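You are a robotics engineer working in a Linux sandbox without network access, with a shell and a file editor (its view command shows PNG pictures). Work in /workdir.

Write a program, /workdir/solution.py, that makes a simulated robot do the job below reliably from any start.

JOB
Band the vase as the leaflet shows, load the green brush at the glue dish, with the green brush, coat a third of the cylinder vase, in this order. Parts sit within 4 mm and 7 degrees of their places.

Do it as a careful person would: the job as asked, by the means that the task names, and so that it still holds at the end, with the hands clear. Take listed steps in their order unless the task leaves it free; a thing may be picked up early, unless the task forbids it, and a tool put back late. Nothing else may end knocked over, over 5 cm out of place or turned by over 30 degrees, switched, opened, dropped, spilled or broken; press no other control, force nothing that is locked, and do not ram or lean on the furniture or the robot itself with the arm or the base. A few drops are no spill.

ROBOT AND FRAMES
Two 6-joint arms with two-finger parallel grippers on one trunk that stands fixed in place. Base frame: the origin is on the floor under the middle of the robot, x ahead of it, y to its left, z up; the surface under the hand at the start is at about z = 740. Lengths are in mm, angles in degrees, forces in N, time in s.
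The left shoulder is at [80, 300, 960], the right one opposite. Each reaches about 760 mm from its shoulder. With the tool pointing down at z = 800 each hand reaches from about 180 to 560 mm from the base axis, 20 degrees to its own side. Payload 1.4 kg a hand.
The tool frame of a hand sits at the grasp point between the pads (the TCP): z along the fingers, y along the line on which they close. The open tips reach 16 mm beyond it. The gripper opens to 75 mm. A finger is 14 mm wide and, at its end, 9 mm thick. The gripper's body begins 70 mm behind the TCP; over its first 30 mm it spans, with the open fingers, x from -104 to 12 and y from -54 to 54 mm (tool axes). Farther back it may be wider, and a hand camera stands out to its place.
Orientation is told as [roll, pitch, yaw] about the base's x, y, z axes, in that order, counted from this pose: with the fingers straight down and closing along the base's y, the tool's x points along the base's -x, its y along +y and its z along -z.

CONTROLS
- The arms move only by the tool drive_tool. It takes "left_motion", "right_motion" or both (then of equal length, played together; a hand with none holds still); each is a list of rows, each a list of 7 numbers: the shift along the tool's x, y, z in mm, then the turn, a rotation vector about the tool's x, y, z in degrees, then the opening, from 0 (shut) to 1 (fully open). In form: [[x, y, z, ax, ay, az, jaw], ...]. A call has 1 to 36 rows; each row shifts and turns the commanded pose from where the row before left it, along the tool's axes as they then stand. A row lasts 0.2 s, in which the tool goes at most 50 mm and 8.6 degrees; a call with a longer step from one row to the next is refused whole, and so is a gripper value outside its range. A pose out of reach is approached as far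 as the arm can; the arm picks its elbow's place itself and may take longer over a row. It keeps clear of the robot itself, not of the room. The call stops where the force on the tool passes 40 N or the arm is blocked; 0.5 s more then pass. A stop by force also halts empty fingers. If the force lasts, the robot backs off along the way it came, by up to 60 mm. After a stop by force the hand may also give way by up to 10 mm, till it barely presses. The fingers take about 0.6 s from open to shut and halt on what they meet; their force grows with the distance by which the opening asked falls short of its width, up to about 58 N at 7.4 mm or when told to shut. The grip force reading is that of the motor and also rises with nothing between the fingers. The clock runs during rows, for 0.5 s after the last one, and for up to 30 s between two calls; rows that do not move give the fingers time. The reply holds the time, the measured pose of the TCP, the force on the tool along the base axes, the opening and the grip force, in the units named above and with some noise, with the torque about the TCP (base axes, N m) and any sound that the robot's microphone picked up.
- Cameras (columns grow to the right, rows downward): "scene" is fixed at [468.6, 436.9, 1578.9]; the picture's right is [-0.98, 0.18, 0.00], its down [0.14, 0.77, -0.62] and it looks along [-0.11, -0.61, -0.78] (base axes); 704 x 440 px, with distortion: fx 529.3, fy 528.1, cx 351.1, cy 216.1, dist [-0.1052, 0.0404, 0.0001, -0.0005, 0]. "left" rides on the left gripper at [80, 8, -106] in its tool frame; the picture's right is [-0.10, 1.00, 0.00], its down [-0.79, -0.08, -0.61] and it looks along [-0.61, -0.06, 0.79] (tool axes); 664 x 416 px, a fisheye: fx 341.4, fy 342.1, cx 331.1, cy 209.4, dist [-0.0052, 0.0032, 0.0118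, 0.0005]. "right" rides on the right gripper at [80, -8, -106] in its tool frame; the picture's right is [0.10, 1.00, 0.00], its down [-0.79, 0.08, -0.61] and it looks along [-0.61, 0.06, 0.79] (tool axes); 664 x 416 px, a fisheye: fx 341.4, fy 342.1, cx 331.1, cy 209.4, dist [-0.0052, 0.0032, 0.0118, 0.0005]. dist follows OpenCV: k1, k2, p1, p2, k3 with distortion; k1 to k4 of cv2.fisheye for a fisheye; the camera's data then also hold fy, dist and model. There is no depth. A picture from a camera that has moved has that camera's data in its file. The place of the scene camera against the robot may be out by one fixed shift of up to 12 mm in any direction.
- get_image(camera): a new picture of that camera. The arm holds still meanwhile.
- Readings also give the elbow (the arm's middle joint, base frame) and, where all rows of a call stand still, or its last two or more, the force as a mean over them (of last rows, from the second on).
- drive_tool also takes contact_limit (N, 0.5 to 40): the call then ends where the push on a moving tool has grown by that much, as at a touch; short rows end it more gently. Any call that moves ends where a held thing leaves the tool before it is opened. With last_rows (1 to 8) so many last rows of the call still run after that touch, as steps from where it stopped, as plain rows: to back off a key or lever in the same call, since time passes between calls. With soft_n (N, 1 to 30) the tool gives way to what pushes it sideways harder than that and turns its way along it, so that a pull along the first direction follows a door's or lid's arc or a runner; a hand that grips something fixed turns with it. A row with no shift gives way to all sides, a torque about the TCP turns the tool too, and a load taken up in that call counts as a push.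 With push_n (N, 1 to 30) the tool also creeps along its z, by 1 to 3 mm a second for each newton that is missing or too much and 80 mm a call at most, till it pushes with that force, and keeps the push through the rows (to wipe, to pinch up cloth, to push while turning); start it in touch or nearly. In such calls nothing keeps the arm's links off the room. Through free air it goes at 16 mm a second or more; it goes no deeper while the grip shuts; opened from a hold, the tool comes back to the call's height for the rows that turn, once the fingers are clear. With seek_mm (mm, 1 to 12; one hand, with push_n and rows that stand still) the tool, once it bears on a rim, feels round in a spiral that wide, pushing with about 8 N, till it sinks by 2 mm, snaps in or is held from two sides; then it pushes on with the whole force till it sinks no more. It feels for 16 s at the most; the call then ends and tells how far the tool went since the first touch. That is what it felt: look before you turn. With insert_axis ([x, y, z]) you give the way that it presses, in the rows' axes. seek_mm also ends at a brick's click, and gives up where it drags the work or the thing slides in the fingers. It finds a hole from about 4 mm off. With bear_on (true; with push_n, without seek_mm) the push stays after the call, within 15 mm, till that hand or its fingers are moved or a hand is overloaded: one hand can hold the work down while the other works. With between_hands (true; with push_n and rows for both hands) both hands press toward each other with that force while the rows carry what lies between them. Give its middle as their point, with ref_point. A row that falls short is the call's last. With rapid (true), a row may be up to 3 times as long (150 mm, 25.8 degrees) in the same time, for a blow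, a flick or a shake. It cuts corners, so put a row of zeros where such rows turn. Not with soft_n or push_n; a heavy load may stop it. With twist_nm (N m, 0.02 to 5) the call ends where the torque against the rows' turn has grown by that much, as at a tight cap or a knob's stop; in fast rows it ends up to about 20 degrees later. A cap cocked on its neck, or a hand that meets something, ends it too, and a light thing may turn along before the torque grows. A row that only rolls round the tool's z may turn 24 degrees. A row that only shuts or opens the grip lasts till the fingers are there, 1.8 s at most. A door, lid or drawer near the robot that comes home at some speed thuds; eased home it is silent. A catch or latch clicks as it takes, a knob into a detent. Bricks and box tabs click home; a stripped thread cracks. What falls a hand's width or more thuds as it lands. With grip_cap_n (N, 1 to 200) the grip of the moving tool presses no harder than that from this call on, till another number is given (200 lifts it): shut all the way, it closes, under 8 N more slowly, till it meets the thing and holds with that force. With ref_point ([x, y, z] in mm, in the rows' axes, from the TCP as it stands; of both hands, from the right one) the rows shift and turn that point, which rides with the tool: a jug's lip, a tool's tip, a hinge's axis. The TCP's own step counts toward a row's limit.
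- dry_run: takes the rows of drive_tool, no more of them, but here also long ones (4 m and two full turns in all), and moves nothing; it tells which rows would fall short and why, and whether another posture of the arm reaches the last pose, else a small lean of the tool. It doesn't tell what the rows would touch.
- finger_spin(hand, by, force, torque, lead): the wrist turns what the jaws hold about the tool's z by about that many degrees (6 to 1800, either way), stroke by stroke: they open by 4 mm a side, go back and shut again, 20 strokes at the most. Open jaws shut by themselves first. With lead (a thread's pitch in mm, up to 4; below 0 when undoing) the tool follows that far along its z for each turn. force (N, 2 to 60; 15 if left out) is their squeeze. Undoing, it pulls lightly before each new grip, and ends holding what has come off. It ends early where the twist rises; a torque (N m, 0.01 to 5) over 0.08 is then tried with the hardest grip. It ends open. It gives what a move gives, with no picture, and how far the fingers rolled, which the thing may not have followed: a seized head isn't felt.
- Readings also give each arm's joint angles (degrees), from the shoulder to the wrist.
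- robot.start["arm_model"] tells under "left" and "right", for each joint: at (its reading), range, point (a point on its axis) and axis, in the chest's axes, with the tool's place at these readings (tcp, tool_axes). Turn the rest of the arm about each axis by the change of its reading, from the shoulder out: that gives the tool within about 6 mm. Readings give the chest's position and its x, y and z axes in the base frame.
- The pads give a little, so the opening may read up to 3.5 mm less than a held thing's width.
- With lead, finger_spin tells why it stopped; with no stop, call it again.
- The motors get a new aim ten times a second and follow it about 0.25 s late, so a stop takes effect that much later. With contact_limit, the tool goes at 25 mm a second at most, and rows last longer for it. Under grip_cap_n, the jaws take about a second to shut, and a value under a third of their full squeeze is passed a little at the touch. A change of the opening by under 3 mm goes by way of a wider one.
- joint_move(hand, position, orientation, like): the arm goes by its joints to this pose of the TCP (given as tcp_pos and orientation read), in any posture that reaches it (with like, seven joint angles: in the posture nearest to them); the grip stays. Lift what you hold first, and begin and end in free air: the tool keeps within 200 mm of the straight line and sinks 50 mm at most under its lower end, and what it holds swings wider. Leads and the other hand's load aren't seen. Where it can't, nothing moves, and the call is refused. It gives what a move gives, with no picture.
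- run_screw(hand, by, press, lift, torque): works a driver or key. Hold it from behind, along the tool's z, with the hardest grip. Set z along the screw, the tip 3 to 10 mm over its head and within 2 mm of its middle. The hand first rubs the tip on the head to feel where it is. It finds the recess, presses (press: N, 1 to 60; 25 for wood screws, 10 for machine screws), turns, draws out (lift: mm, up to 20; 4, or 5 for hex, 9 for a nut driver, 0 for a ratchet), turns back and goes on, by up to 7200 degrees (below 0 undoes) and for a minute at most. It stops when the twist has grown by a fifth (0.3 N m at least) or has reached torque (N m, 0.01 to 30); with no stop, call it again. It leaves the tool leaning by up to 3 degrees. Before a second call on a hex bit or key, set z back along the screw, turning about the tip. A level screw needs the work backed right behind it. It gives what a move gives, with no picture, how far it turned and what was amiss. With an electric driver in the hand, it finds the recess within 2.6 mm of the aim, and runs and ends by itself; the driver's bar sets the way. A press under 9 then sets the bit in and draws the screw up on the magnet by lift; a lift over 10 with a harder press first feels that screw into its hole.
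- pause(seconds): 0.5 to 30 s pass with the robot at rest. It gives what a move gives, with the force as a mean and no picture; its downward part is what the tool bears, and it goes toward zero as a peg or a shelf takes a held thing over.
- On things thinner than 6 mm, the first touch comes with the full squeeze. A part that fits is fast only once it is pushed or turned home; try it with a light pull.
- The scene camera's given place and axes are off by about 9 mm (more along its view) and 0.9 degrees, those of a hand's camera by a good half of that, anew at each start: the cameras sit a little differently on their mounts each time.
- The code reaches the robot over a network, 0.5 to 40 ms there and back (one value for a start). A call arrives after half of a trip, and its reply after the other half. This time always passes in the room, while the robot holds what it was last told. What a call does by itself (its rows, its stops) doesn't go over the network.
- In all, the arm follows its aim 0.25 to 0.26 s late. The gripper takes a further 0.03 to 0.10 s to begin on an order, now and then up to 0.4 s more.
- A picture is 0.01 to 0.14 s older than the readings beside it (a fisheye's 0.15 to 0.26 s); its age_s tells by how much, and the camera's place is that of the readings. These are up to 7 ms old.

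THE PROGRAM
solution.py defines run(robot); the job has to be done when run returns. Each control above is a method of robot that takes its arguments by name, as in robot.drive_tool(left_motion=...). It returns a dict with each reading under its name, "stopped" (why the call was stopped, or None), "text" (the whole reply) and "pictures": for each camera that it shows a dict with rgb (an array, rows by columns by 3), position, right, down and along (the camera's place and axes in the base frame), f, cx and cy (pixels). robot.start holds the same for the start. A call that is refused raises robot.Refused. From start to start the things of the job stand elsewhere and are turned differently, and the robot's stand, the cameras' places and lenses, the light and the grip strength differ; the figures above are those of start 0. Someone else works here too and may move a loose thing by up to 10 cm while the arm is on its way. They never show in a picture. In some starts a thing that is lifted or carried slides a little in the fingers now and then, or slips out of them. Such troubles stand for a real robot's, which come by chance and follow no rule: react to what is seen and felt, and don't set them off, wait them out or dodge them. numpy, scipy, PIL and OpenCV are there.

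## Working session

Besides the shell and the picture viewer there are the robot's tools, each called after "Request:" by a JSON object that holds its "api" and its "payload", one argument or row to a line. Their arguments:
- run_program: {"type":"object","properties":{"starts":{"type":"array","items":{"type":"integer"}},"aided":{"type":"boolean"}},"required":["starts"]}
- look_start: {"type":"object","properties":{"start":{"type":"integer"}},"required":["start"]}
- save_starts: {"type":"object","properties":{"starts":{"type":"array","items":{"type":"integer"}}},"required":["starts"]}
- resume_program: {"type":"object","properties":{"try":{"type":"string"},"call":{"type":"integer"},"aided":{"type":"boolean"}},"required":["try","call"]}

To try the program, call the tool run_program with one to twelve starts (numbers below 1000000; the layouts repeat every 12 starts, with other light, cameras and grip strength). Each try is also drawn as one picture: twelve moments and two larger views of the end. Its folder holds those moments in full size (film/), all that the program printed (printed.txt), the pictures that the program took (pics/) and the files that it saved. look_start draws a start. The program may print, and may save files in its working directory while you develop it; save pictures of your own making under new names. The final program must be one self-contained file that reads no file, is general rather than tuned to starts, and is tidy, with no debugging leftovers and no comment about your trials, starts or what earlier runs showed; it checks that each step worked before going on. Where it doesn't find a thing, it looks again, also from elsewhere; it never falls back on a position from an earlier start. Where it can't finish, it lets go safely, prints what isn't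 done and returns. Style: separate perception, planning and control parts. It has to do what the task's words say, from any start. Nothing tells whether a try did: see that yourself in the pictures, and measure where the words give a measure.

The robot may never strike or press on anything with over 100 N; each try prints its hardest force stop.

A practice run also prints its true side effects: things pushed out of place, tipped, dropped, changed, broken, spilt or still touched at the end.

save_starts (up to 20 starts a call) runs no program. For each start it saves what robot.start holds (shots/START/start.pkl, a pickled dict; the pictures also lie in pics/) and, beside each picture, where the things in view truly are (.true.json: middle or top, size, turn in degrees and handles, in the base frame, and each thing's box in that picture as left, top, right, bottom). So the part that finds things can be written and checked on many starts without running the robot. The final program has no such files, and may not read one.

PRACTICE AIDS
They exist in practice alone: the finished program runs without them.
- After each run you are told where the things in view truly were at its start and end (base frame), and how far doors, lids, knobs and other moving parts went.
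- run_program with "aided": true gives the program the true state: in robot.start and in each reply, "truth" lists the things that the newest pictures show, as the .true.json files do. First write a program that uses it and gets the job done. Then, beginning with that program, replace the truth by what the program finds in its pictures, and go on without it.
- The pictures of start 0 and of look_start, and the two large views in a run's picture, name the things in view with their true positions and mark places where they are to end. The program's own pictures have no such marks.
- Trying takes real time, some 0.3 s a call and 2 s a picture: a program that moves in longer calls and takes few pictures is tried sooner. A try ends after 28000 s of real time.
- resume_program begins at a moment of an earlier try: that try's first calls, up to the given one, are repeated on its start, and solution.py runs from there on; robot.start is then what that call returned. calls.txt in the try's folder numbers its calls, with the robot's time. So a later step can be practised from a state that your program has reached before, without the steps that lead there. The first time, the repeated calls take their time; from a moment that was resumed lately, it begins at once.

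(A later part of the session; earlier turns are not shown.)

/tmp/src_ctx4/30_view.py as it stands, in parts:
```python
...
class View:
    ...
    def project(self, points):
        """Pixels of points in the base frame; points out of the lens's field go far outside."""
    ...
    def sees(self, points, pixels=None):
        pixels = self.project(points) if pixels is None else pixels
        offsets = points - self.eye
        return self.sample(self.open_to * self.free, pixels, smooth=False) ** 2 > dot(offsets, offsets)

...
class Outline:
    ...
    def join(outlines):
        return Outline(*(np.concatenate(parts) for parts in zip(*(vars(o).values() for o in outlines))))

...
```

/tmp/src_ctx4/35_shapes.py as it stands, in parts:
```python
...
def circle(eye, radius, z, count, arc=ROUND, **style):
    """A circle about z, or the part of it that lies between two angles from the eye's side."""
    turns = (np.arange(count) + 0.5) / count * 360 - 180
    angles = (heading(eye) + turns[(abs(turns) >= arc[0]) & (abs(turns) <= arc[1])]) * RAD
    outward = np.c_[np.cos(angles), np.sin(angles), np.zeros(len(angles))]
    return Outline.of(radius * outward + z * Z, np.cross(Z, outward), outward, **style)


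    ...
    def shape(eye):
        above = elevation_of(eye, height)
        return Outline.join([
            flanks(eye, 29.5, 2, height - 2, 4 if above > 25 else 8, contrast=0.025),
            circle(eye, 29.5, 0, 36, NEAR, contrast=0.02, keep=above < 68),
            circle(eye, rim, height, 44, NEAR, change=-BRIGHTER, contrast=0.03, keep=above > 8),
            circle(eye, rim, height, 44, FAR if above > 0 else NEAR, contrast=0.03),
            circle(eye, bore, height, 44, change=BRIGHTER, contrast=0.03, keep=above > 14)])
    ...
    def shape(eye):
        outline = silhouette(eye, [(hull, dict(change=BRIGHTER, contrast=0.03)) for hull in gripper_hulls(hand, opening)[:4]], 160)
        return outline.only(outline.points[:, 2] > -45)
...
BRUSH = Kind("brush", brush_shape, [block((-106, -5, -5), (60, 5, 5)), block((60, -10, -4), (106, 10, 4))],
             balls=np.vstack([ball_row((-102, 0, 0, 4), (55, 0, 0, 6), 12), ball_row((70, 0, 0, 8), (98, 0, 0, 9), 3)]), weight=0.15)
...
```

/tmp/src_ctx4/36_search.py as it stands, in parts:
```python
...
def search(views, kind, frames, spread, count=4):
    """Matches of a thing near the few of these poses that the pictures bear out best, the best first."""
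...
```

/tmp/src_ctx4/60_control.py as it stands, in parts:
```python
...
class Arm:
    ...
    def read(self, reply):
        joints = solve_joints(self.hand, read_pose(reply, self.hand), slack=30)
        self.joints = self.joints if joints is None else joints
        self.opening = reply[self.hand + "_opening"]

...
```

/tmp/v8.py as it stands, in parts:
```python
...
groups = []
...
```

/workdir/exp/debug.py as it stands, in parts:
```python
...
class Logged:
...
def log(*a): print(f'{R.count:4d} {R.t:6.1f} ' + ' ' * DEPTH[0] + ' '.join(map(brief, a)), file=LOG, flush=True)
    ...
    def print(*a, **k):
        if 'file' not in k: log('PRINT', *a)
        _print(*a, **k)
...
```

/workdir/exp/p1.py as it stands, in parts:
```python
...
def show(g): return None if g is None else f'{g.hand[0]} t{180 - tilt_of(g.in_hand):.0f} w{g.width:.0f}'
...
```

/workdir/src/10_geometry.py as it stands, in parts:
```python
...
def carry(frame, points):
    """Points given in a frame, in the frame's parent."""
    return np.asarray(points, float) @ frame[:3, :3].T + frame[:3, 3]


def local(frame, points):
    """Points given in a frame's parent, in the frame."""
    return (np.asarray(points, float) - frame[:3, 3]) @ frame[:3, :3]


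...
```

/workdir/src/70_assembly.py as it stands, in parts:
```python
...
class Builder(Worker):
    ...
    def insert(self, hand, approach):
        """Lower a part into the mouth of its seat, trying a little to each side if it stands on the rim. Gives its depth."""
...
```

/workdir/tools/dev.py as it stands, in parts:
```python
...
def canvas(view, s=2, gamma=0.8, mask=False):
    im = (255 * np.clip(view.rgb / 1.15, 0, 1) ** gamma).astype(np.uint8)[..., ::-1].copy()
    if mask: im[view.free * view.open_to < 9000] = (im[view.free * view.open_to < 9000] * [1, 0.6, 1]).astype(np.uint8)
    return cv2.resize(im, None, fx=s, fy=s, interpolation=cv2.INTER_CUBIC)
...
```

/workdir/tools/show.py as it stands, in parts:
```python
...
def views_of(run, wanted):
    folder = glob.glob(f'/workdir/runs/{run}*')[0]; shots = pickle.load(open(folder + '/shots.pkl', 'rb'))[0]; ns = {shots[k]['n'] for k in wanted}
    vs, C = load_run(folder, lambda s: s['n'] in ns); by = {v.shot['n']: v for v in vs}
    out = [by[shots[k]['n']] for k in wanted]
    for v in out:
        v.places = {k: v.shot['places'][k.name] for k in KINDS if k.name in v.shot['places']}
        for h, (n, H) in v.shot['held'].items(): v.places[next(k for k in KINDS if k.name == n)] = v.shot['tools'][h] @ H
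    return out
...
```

```bash
cd /workdir; cat > /tmp/t.py <<'EOF'
import re,glob
for f in sorted(glob.glob('/workdir/runs/038_*/log.txt')+glob.glob('/workdir/runs/040_*/log.txt')):
    L=open(f).read().splitlines(); out=[]
    for i,l in enumerate(L):
        m=re.search(r'in_hand \((V\d+)\) brush <[^>]*> <([^>]*)> \(2.50[^)]*\) = (<([^>]*)>|None)',l)
        if m:
            ms=[]; j=i-1
            while ' . (' in L[j]: ms.insert(0,re.search(r's([\d.]+) n(\d+)',L[j]).groups()); j-=1
            a=[float(x) for x in re.findall(r'-?[\d.]+',m.group(2))]; b=[float(x) for x in re.findall(r'-?[\d.]+',m.group(4) or '0 0 0 0 0')]
            d=sum((x-y)**2 for x,y in zip(a[:3],b[:3]))**.5
            best=max(ms,key=lambda e:(float(e[0])-.13)*int(e[1]))
            out.append(f"{m.group(1)}:{ms[0][0][1:]}/{ms[0][1]}"+(f">{best[0][1:]}/{best[1]} d{d:.0f} t{b[3]-a[3]:.0f}" if len(ms)>15 else f" d{d:.0f}" if d>3 else ''))
    print(f[14:-8],' | '.join(out))
EOF
python /tmp/t.py; grep -n "CHANCE_SUPPORT =\|CHANCE_SUPPORT," src/*.py | head -2; sed -n 108,140p src/35_shapes.py
cat > /tmp/t2.py <<'EOF'
exec(open('/workdir/tools/show.py').read().split("if __name__")[0])
tiles=[]
for v in views_of('040_start100',[57,58,75,51]):
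    im=canvas(v,3); P=v.places[BRUSH]
    o=BRUSH.shape(local(P,v.eye)); pts=carry(P,o.points); px=v.project(pts); vis=v.sees(pts)
    m=cv2.resize((v.free==0).astype(np.uint8),None,fx=3,fy=3,interpolation=cv2.INTER_NEAREST)>0
    im[m]=(im[m]*0.8+np.array([50,0,0])).astype(np.uint8)
    for p,s in zip(px,vis):
        if np.all(np.abs(p)<2000): cv2.circle(im,tuple(int(round(x)) for x in p*3+1),2,(0,0,255) if s else (0,255,255),-1)
    tiles.append(im[:1150,820:1200])
cv2.imwrite('/tmp/o.png',np.hstack(tiles))
EOF
OMP_NUM_THREADS=1 python /tmp/t2.py
```

```text
038_start84 V49:.61/38 | V50:.72/37 | V53:.65/38 | V173:.62/39 d3 | V174:.60/40
038_start85 V52:.56/40 | V53:.55/40 | V69:.59/41 d4 | V70:.64/40 | V157:.57/38 d3 | V158:.63/42
038_start86 V49:.70/41 | V50:.60/42 | V126:.79/35 d3 | V127:.78/35 | V142:.78/32 | V143:.83/31 d4 | V145:.51/31>.86/35 d9 t3 | V147:.88/32 | V152:.74/35 | V153:.55/38 d3 | V155:.86/38 | V158:.50/39 d17 | V160:.65/42 | V168:.63/41 | V169:.61/39 | V186:.65/39 | V187:.56/37
038_start87 V50:.75/44 | V51:.57/42 | V132:.63/47 | V133:.65/48
038_start88 V55:.76/33 | V56:.79/33 | V61:.52/39 | V62:.53/39 | V64:.43/39>.48/41 d2 t14 | V71:.45/37 d12 | V72:.64/38
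038_start89 V58:.90/34 | V59:.88/33 | V130:.29/37>.45/38 d2 t30 | V131:.52/36 | V141:.90/31 | V142:.89/34
038_start90 V50:.55/46 | V51:.63/46 | V94:.61/41 d4 | V95:.57/45 | V118:.58/47 d6 | V119:.53/47
038_start91 V48:.77/46 | V49:.66/47 | V122:.46/47 | V123:.62/49
038_start92 V57:.64/51 d8 | V58:.88/43 d7 | V147:.78/46 | V148:.54/52 d10
038_start93 V52:.53/38>.58/41 d1 t5 | V53:.63/38 | V81:.49/40 d4 | V82:.47/43 d4 | V85:.44/43>.50/42 d2 t9 | V112:.51/43 | V113:.55/39
038_start94 V59:.77/42 | V60:.71/46 d5 | V144:.63/40 | V145:.68/39 d6
038_start95 V64:.40/43>.58/47 d4 t14 | V65:.61/46 d4 | V129:.55/45 | V130:.70/44
040_start100 V51:.79/28 | V52:.74/30 | V57:.61/38 | V58:.40/38>.49/39 d9 t31 | V59:.46/40>.56/52 d24 t0 | V60:.43/51>.57/64 d19 t13 | V68:.71/34 | V69:.67/34 | V74:.55/34 | V75:.61/35 | V77:.59/35 | V82:.56/35 | V83:.61/36
040_start101 V60:.90/34 | V61:.85/34 | V125:.63/36 | V126:.91/33 d7
040_start102 V54:.62/40 | V55:.57/42 | V111:.64/41 d4 | V112:.63/39 | V140:.60/40 | V141:.46/39>.52/41 d2 t13
040_start103 V46:.76/45 | V47:.66/45 | V112:.63/41 d3 | V113:.67/38 | V141:.68/48 | V142:.67/48
040_start104 V55:.86/40 d8 | V56:.92/43 | V58:.57/49 d4 | V59:.80/42 | V64:.74/32 d4 | V65:.84/31 | V72:.50/40 | V73:.55/40 | V155:.68/37 d6 | V156:.78/39
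040_start105 V46:.59/40 | V47:.44/39 | V147:.55/40 | V148:.57/41
040_start106 V53:.71/44 | V54:.61/43 | V92:.53/36 | V93:.56/35 | V151:.50/50 | V152:.66/47
040_start107 V60:.81/41 | V61:.75/42 | V109:.77/30 d5 | V110:.91/29
040_start96 V51:.59/44 | V52:.71/42 | V166:.60/45 | V167:.55/44
040_start97 V62:.62/45 | V63:.54/48 | V83:.68/35 | V84:.69/34 | V89:.58/49 d3 | V90:.54/46 | V100:.74/36 d4 | V101:.65/36 | V106:.55/50 | V107:.54/51 | V146:.63/46 | V147:.63/45 | V192:.48/35 d11 | V193:.82/33 | V198:.53/40 | V199:.49/40>.57/40 d4 t14 | V226:.59/44 | V227:.53/43
040_start98 V53:.70/43 | V54:.45/42 d3 | V145:.53/43 | V146:.63/43
040_start99 V50:.75/48 | V51:.51/50 | V96:.47/42>.57/44 d3 t40 | V97:.64/45 d4
src/30_view.py:8:PIXEL_SPREAD, CHANCE_SUPPORT = 1.0, 0.2
src/36_search.py:118:        scores[first:first + 4000] += np.bincount(which[0], sureness - CHANCE_SUPPORT, len(batch))
    return (np.array(sections, float)[:, None] * np.c_[np.ones(20), np.cos(angles), np.sin(angles)]).reshape(-1, 3)


def silhouette(eye, bodies, count):
    """The outline that some convex bodies around the origin show together. Each is given by its points and its style."""
    sight = unit(-eye)
    side = unit(np.cross(sight, X + 1e-3 * Y))

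    def flat(points):
        return ((points - eye) @ np.c_[side, np.cross(sight, side)] / ((points - eye) @ sight)[:, None]).astype(np.float32)

    hulls = [points[cv2.convexHull(flat(points), returnPoints=False)[:, 0]] for points, _ in bodies]
    spans = [np.linalg.norm(unit(np.roll(hull, -1, axis=0) - eye) - unit(hull - eye), axis=1) ** 0.7 for hull in hulls]
    spacing, outlines = sum(span.sum() for span in spans) / count, []
    for hull, span, (_, style) in zip(hulls, spans, bodies):
        ends = np.cumsum(span)
        marks = np.arange(spacing / 2, ends[-1], spacing)
        edge = np.searchsorted(ends, marks)
        along = (np.roll(hull, -1, axis=0) - hull)[edge]
        points = hull[edge] + along * (1 - (ends[edge] - marks) / span[edge])[:, None]
        outward = unit(np.cross(along, points - eye))
        others = [flat(other) for other in hulls if other is not hull]
        clear = [all(cv2.pointPolygonTest(other, point.tolist(), False) < 0 for other in others) for point in flat(points + 0.3 * outward)]
        outlines.append(Outline.of(points, unit(along), outward, keep=np.array(clear, bool), **style))
    return Outline.join(outlines)


HANDLE = lathed([(x, radius, radius) for x, radius in ((-106.2, 0.9), (-104.2, 2.2), (-69, 3.62), (-29, 4.92), (11, 5.58), (43.2, 4.9))])
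FERRULE = lathed([(43.2, 4.35, 4.35), (80.3, 9.6, 2.2)])
BRISTLES = lathed([(80.3, 9.6, 2.2), (94, 10.9, 2.2), (106.2, 10.1, 0.8)])
BRUSH_TIP, BRUSH_HALF_WIDTH, HANDLE_RADIUS = 106.0, 10.0, 5.4
```

View /tmp/o.png

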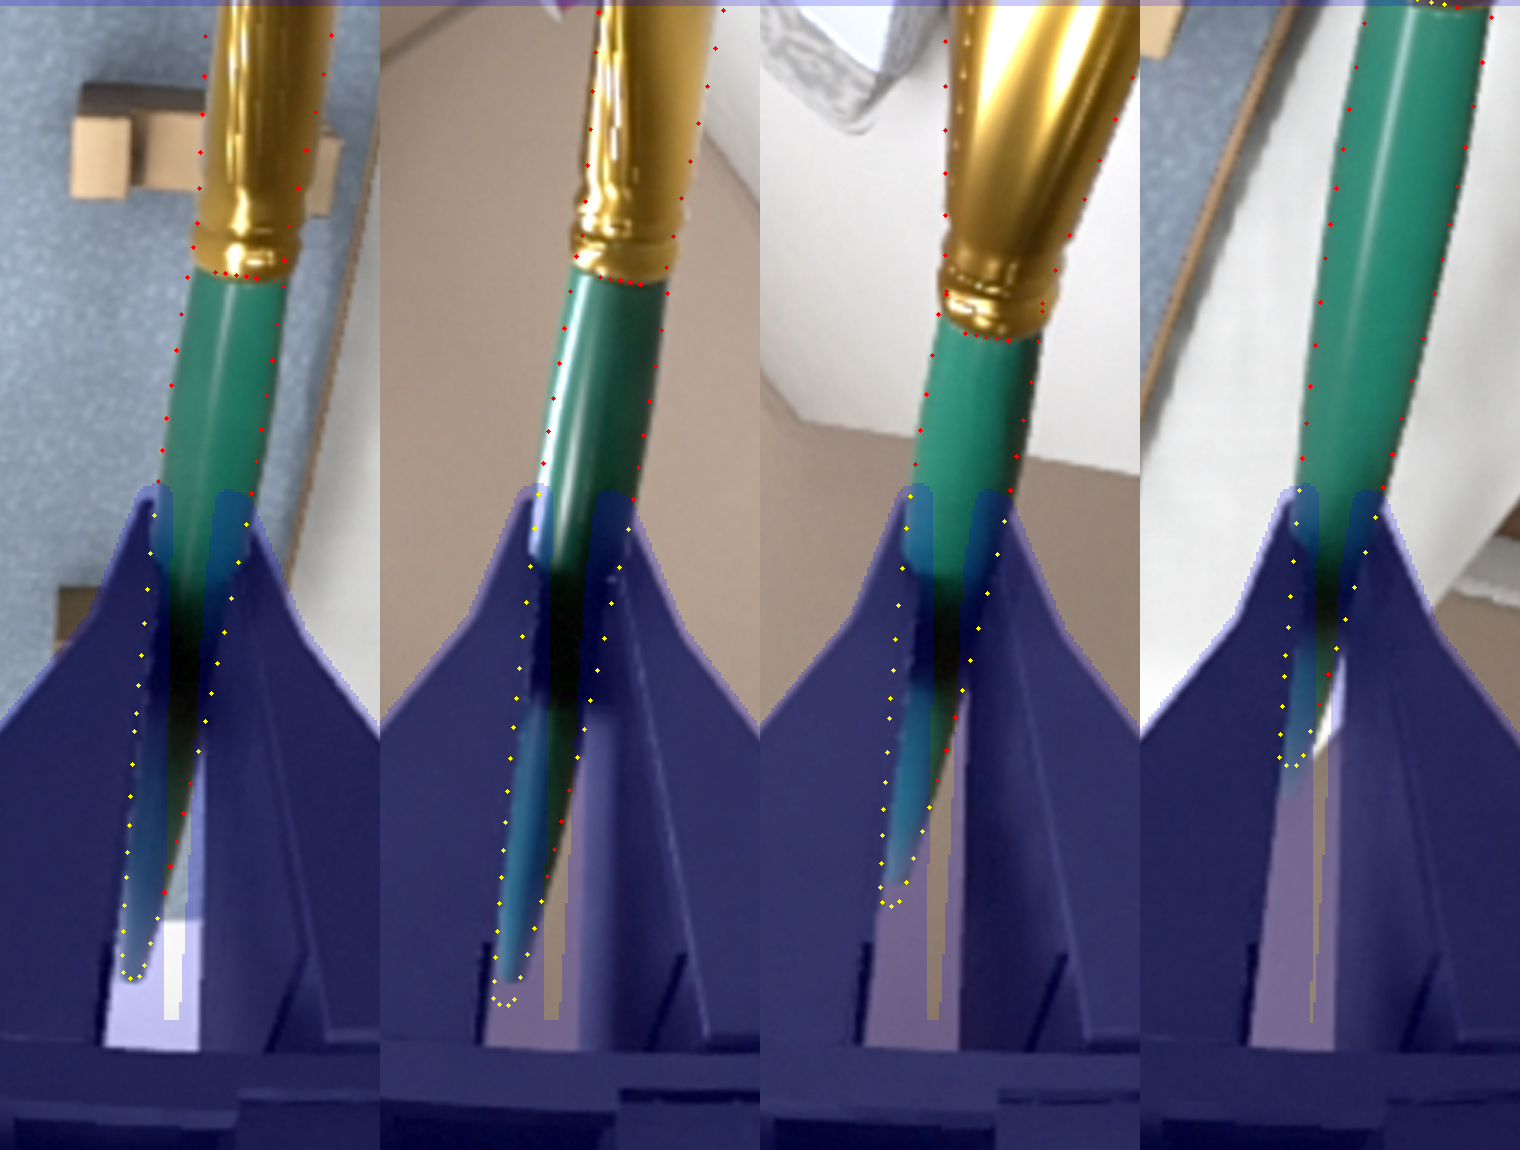

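```bash
cd /workdir; ls; wc -l src/*; cat src/00_head.py src/45_scene.py
```

```text
exp
pics
runs
shots
solution.py
src
start0
tools
viz
    17 src/00_head.py
   105 src/10_geometry.py
    28 src/12_solids.py
   157 src/20_body.py
   273 src/30_view.py
   258 src/35_shapes.py
   157 src/36_search.py
   137 src/40_calibration.py
   245 src/45_scene.py
   120 src/50_room.py
    44 src/52_plans.py
   162 src/54_grasps.py
   253 src/56_brushwork.py
   152 src/60_control.py
   159 src/65_hands.py
   218 src/70_assembly.py
   271 src/80_coating.py
   110 src/90_run.py
  2866 total
"""Band the vase as the leaflet shows, load the green brush with glue and coat a third of the vase.

Parts of this file: geometry, the robot's body, perception, planning, control, and the job.
Lengths are in mm and angles in degrees; a pose is a 4 x 4 matrix in the base frame.
"""
import contextlib
import copy
import itertools
import math
from dataclasses import dataclass, field, replace
from typing import Callable

import cv2
import numpy as np
from scipy.ndimage import maximum_filter
from scipy.spatial.transform import Rotation

# ======================================================================================
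# Perception: where the things are
# ======================================================================================

SURE_MERIT = 4.3
FIRM_SUPPORT, SURE_SUPPORT, LEAST_SUPPORT, CLOSE_SUPPORT = 0.6, 0.42, 0.33, 0.27
LEVEL_SPREAD = np.array([3.0, 3.0, 0.8, 0.4, 0.4, 1.0])
ASLANT_SPREAD = np.array([3.0, 3.0, 2.0, 2.0, 2.0, 1.0])
LOOSE_SPREAD = np.array([4.0, 4.0, 4.0, 2.5, 2.5, 2.5])
CLOSE_UP_SPREAD = np.array([4.0, 4.0, 3.0, 0.5, 0.5, 0.0])
GRIP_SPREAD = (2.5, 1.0, 2.5, 1.5, 4.0, 1.5)


def likeliest(usual, rivals):
    """The usual match, unless one of its rivals is clearly better."""
    rival = max(rivals, key=lambda match: match.evidence)
    return rival if rival.outdoes(usual) else usual


def align_thing(views, kind, places, spread, rolls=(0,)):
    """The best match of a thing near its believed place; for the brush, of several turns about its length."""
    guesses = [places[kind] @ pose(turn(roll * X)) for roll in rolls]
    matches = [align(views, shape_among([kind], {**places, kind: guess}), guess, spread, 200) for guess in guesses]
    return max(matches, key=lambda match: match.evidence)


def slips(kind, in_hand, down, end_on):
    """Poses in the tool frame to which a held thing may have slid or turned. Seen end on, a slide cannot be told from a tilt."""
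    axis = in_hand[:3, 2 if kind.radius else 0]
    shifts = [distance * axis for distance in ((-8, 8) if kind.radius else (-20, -10, 10, 20)) if not end_on]
    if kind is VASE:
        ways = [-axis] if angle_between(-axis, down) < 20 else [-axis, unit(down * (1, 0, 1))]
        shifts += [distance * way for distance in range(16, 57, 8) for way in ways]
    pivots = [pose(turn(angle * Y)) @ in_hand for angle in (-24, -12, 12, 24)]
    rolls = [in_hand @ pose(turn(angle * X)) for angle in (-45, -30, -15, 15, 30, 45) if kind is BRUSH]
    return [shifted(in_hand, shift) for shift in shifts] + pivots + rolls


def anchored(view, shape, frame, spread):
    """A copy of a view that is placed by how it sees a shape with a known pose, and how well that was seen."""
    match, view = align([view], shape, frame, spread, 600), copy.copy(view)
    view.pose = frame @ inverse(match.pose) @ view.pose
    return view, match.support * (match.seen > 20)


class Scene:
    """The believed poses of the things that are at rest and not lost, and the parts that sat in their place when last seen."""

    def __init__(self):
        self.calibration = Calibration()
        self.places = {}
        self.traces = {}
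        self.seated = set()

    def lose(self, kind, place):
        self.places.pop(kind, None)
        self.traces[kind] = place

    def lift(self, kind):
        """Note that a thing is no longer at rest, and give where it was."""
        self.lose(kind, self.places[kind])
        return self.traces[kind]

    def last_seen(self, kinds):
        """The place on the ground near which one of these things was last seen, or None."""
        for kind in kinds:
            if kind in self.traces:
                return on_ground(self.calibration.board, self.traces[kind][None, :3, 3])[0]
        return None

    def ground(self):
        return [TABLE, BOARD_SOLIDS[0].at(self.calibration.board)]

    def solids(self, without=()):
        rests = [solid.at(self.calibration.board) for solid in BOARD_SOLIDS[1:]]
        return rests + [solid.at(place) for kind, place in self.places.items() if kind not in without for solid in kind.solids]

    def unexplored(self, missing):
        """Solids that cover all places where the missing things may stand."""
        heights = [kind.height + SEATS[VASE].rest * (kind is VASE and kind in self.traces) for kind in missing]
        solids = [block((-420, -200, 0), (320, 200, max(height, DISH_HEIGHT) + 5)) for height in heights]
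        if LEAFLET in missing:
            solids.append(block((-330, -20, -200), (330, 320, 0)).at(pose(position=(0, 135, -8)) @ LEAFLET_SHEET))
        return [replace(solid.at(self.calibration.board), opaque=False) for solid in solids]

    def is_level(self, place):
        ground = on_ground(self.calibration.board, place[None, :3, 3])[0]
        return tilt_of(place) < 3.5 and abs(place[2, 3] - ground[2]) < 4.5

    def levelled(self, place):
        ground = on_ground(self.calibration.board, place[None, :3, 3])[0]
        return flat_pose(*ground, heading(place[:3, 0]))

    def find(self, views, kinds):
        """Search the pictures for some things. Note those that are found beyond doubt, and where the others are worth a nearer look."""
        board, found = self.calibration.board, []
        for kind in sorted(kinds, key=KINDS.index):
            leaflet = self.places.get(LEAFLET)
            matches = search(views, kind, *likely_poses(views, kind, board, leaflet))
            if kind is VASE and matches[0].merit < 1.4 * SURE_MERIT:
                matches += search(views, kind, toppled(board, leaflet), np.full(6, 4.0))
            if kind is BRUSH:
                matches = [align_thing(views, kind, {kind: matches[0].pose}, ASLANT_SPREAD, range(-75, 91, 15))]
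            sure = [match for match in matches if match.merit > SURE_MERIT and match.support > SURE_SUPPORT]
            if kind is LEAFLET and sure:
                self.places[kind] = self.levelled(sure[0].pose)
            if matches[0].merit > SURE_MERIT and not sure and kind not in self.seated:
                self.traces[kind] = matches[0].pose
            found += [(kind, match) for match in sure]
        for kind, match in sorted(found, key=lambda entry: -entry[1].support):
            taken = [other.middle(place) for other, place in self.places.items() if other.radius]
            if kind not in self.places and all(length(kind.middle(match.pose) - middle) > 20 for middle in taken if kind.radius):
                self.places[kind] = match.pose
                self.seated.discard(kind)
                self.confirm(views, kind)
        for kind, seat in SEATS.items():
            if kind in kinds and kind not in self.places and seat.base in self.tower():
                middle = carry(self.places[seat.base], (seat.rest + kind.height / 2) * Z)
                nearest = sorted(views, key=lambda view: (not view.sees(middle[None])[0], length(view.eye - middle)))[:2]
                self.check_seat(nearest, kind, LEAST_SUPPORT if kind in self.seated else SURE_SUPPORT)

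    def tower(self):
        """The pedestal and the parts that have been seen to sit on it."""
        return [kind for kind in (PEDESTAL, *SEATS) if kind in self.places and (kind is PEDESTAL or kind in self.seated)]

    def confirm(self, views, kind, close_up=False):
        """Look for a thing at its believed place and correct that. A thing that is not there counts as lost."""
        group = self.tower() if kind in self.tower() else [kind]
        guess = before = self.places[group[0]]
        shape, spread = shape_among(group, self.places), LOOSE_SPREAD if kind is BRUSH else ASLANT_SPREAD
        if kind is not BRUSH and self.is_level(before):
            guess, spread = self.levelled(before), LEVEL_SPREAD
        match = align(views, shape, guess, CLOSE_UP_SPREAD if close_up else spread, 500)
        if close_up and match.support < SURE_SUPPORT:
            match = likeliest(match, [align(views, shape, guess, 2 * CLOSE_UP_SPREAD, 500)])
        there = match.support > (CLOSE_SUPPORT if close_up else LEAST_SUPPORT) and match.seen > 20
        for member in group:
            if there:
                self.places[member] = match.pose @ inverse(before) @ self.places[member]
            else:
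                self.lift(member)
        return there

    def check_seat(self, views, kind, least_support=LEAST_SUPPORT):
        """See how a part that has been let go sits on its base. A part that is not there counts as lost."""
        seat, tower = SEATS[kind], self.tower()
        seated = self.places[seat.base] @ pose(position=seat.rest * Z)
        places = {**self.places, kind: seated}
        views = [anchored(view, shape_among(tower, places), places[PEDESTAL], (3, 3, 2, 0.6, 0.6, 0.5))[0] for view in views]
        higher = [seated @ pose(position=height * Z) for height in np.arange(7, seat.mouth - seat.rest + 4, 7)]
        rivals = [align_thing(views, kind, {**places, kind: guess}, (1.5, 1.5, 2, 2, 2, 0)) for guess in higher]
        best = likeliest(align_thing(views, kind, places, (1, 1, 1, 1, 1, 0)), rivals)
        off_seat = inverse(seated) @ best.pose
        if best.support <= least_support or best.seen <= 15:
            self.lose(kind, seated)
        elif max(off_seat[2, 3], length(off_seat[:2, 3])) < 2.5 + 1.5 * seat.slack and tilt_of(off_seat) < 5:
            self.places[kind], self.seated = seated, self.seated | {kind}
        else:
            self.places[kind], self.seated = best.pose, self.seated - {kind}
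        return kind in self.tower()

    def in_hand(self, views, kind, tool, guess, spread):
        """A held thing's pose in the tool frame, or None where the pictures do not show it there."""
        def fit(in_hand):
            places = {**self.places, kind: tool @ in_hand}
            return align_thing(views, kind, places, spread_about(tool, spread, places[kind]))

        best = fit(guess)
        for _ in range(3):
            if best.support > FIRM_SUPPORT and kind is not VASE:
                break
            start = inverse(tool) @ best.pose if best.support > CLOSE_SUPPORT else guess
            rival = max(map(fit, slips(kind, start, -tool[2, :3], spread[2] == 0)), key=lambda match: match.evidence)
            if not rival.outdoes(best):
                break
            best = rival
        return inverse(tool) @ best.pose if best.support > CLOSE_SUPPORT and best.seen > 20 else None

    def offered(self, view, tool, spread):
        """The pose of the brush where another hand holds it out, or None. It may have swung far between that hand's pads."""
        def fit(swing):
            guess = tool @ pose(turn(swing * Y)) @ inverse(tool) @ self.places[BRUSH]
            return align_thing([view], BRUSH, {**self.places, BRUSH: guess}, spread_about(tool, spread, guess))

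        best = fit(0)
        if best.support < FIRM_SUPPORT:
            best = likeliest(best, map(fit, range(-45, 46, 9)))
        return best.pose if best.support > CLOSE_SUPPORT and best.seen > 20 else None

    def from_aside(self, view, posture, kind, guess, spread):
        """Another camera's view of a hand, placed by the fingers, and the held thing's pose in the tool frame; or None."""
        tool, deeper = self.calibration.tool(posture), copy.copy(view)
        deeper.open_to = view.open_to + 40
        placed, support = anchored(deeper, gripper_shape(posture.hand, posture.opening), tool, (5, 5, 5, 0.6, 0.6, 0.6))
        placed.open_to = view.open_to
        in_hand = self.in_hand([placed], kind, tool, guess, spread) if support > LEAST_SUPPORT else None
        return None if in_hand is None else (placed, in_hand)


def bristle_tint(view, brush):
    """The logarithm of blue over red on the flat of the bristles, which glue turns from yellow to pale blue; None where it is hidden."""
    bristles = carry(brush, box_points(range(86, 102), range(-5, 6), [0]))
    if view.sees(bristles).mean() < 0.9:
        return None
    red, _, blue = view.sample(view.rgb, view.project(bristles)).mean(axis=0) * view.white
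    return math.log(blue / red)


class Approach:
    """Follows a held part and the mouth that it is to enter. Each camera compares the two for itself,
    so that the cameras' own places do not matter."""

    def __init__(self, scene, kind, in_hand):
        self.scene, self.kind, self.seat = scene, kind, SEATS[kind]
        self.seen = {hand: (in_hand, scene.places[self.seat.base]) for hand in HANDS}

    def measure(self, views, tool, doubt):
        """From the part's foot to the mouth, and the turn that makes their axes parallel; or None."""
        base, offsets, weights, leans, lean_weights = self.seat.base, [], [], [], []
        for hand, view in views.items():
            in_hand, base_pose = self.seen[hand]
            shift = base_pose @ inverse(self.scene.places[base])
            places = {kind: shift @ self.scene.places[kind] for kind in self.scene.tower()} | {self.kind: tool @ in_hand}
            mouth = pose(position=carry(base_pose, self.seat.mouth * Z))
            priors = {self.kind: np.diag(np.square([doubt, doubt, doubt, 1.5, 1.5, 0])),
                      base: spread_about(mouth, (doubt, doubt, doubt, 0.4, 0.4, 0), base_pose)}
            part, target = (align_thing([view], kind, places, prior) for kind, prior in priors.items())
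            if min(part.support, target.support) < LEAST_SUPPORT or min(part.seen, target.seen) < 15:
                continue
            self.seen[hand] = inverse(tool) @ part.pose, target.pose
            foot, mouth = part.pose[:3, 3], carry(target.pose, self.seat.mouth * Z)
            along = (mouth - view.eye) / 140
            covariance = (part.covariance_at(foot, priors[self.kind] * 4) + target.covariance_at(mouth, priors[base] * 4)
                          + (0.04 * np.eye(3) + 0.5 * np.outer(along, along)) * (along @ along))
            offsets.append(mouth - foot)
            weights.append(np.linalg.inv(covariance))
            leans.append(turn_between(part.pose[:3, 2], target.pose[:3, 2]))
            lean_weights.append(np.outer(unit(along), unit(along)) + 0.25 * np.eye(3))
        return (weighted_mean(offsets, weights), weighted_mean(leans, lean_weights)) if offsets else None


def weighted_mean(vectors, weights):
    return np.linalg.solve(np.sum(weights, axis=0), np.einsum("kij,kj->i", weights, vectors))
```

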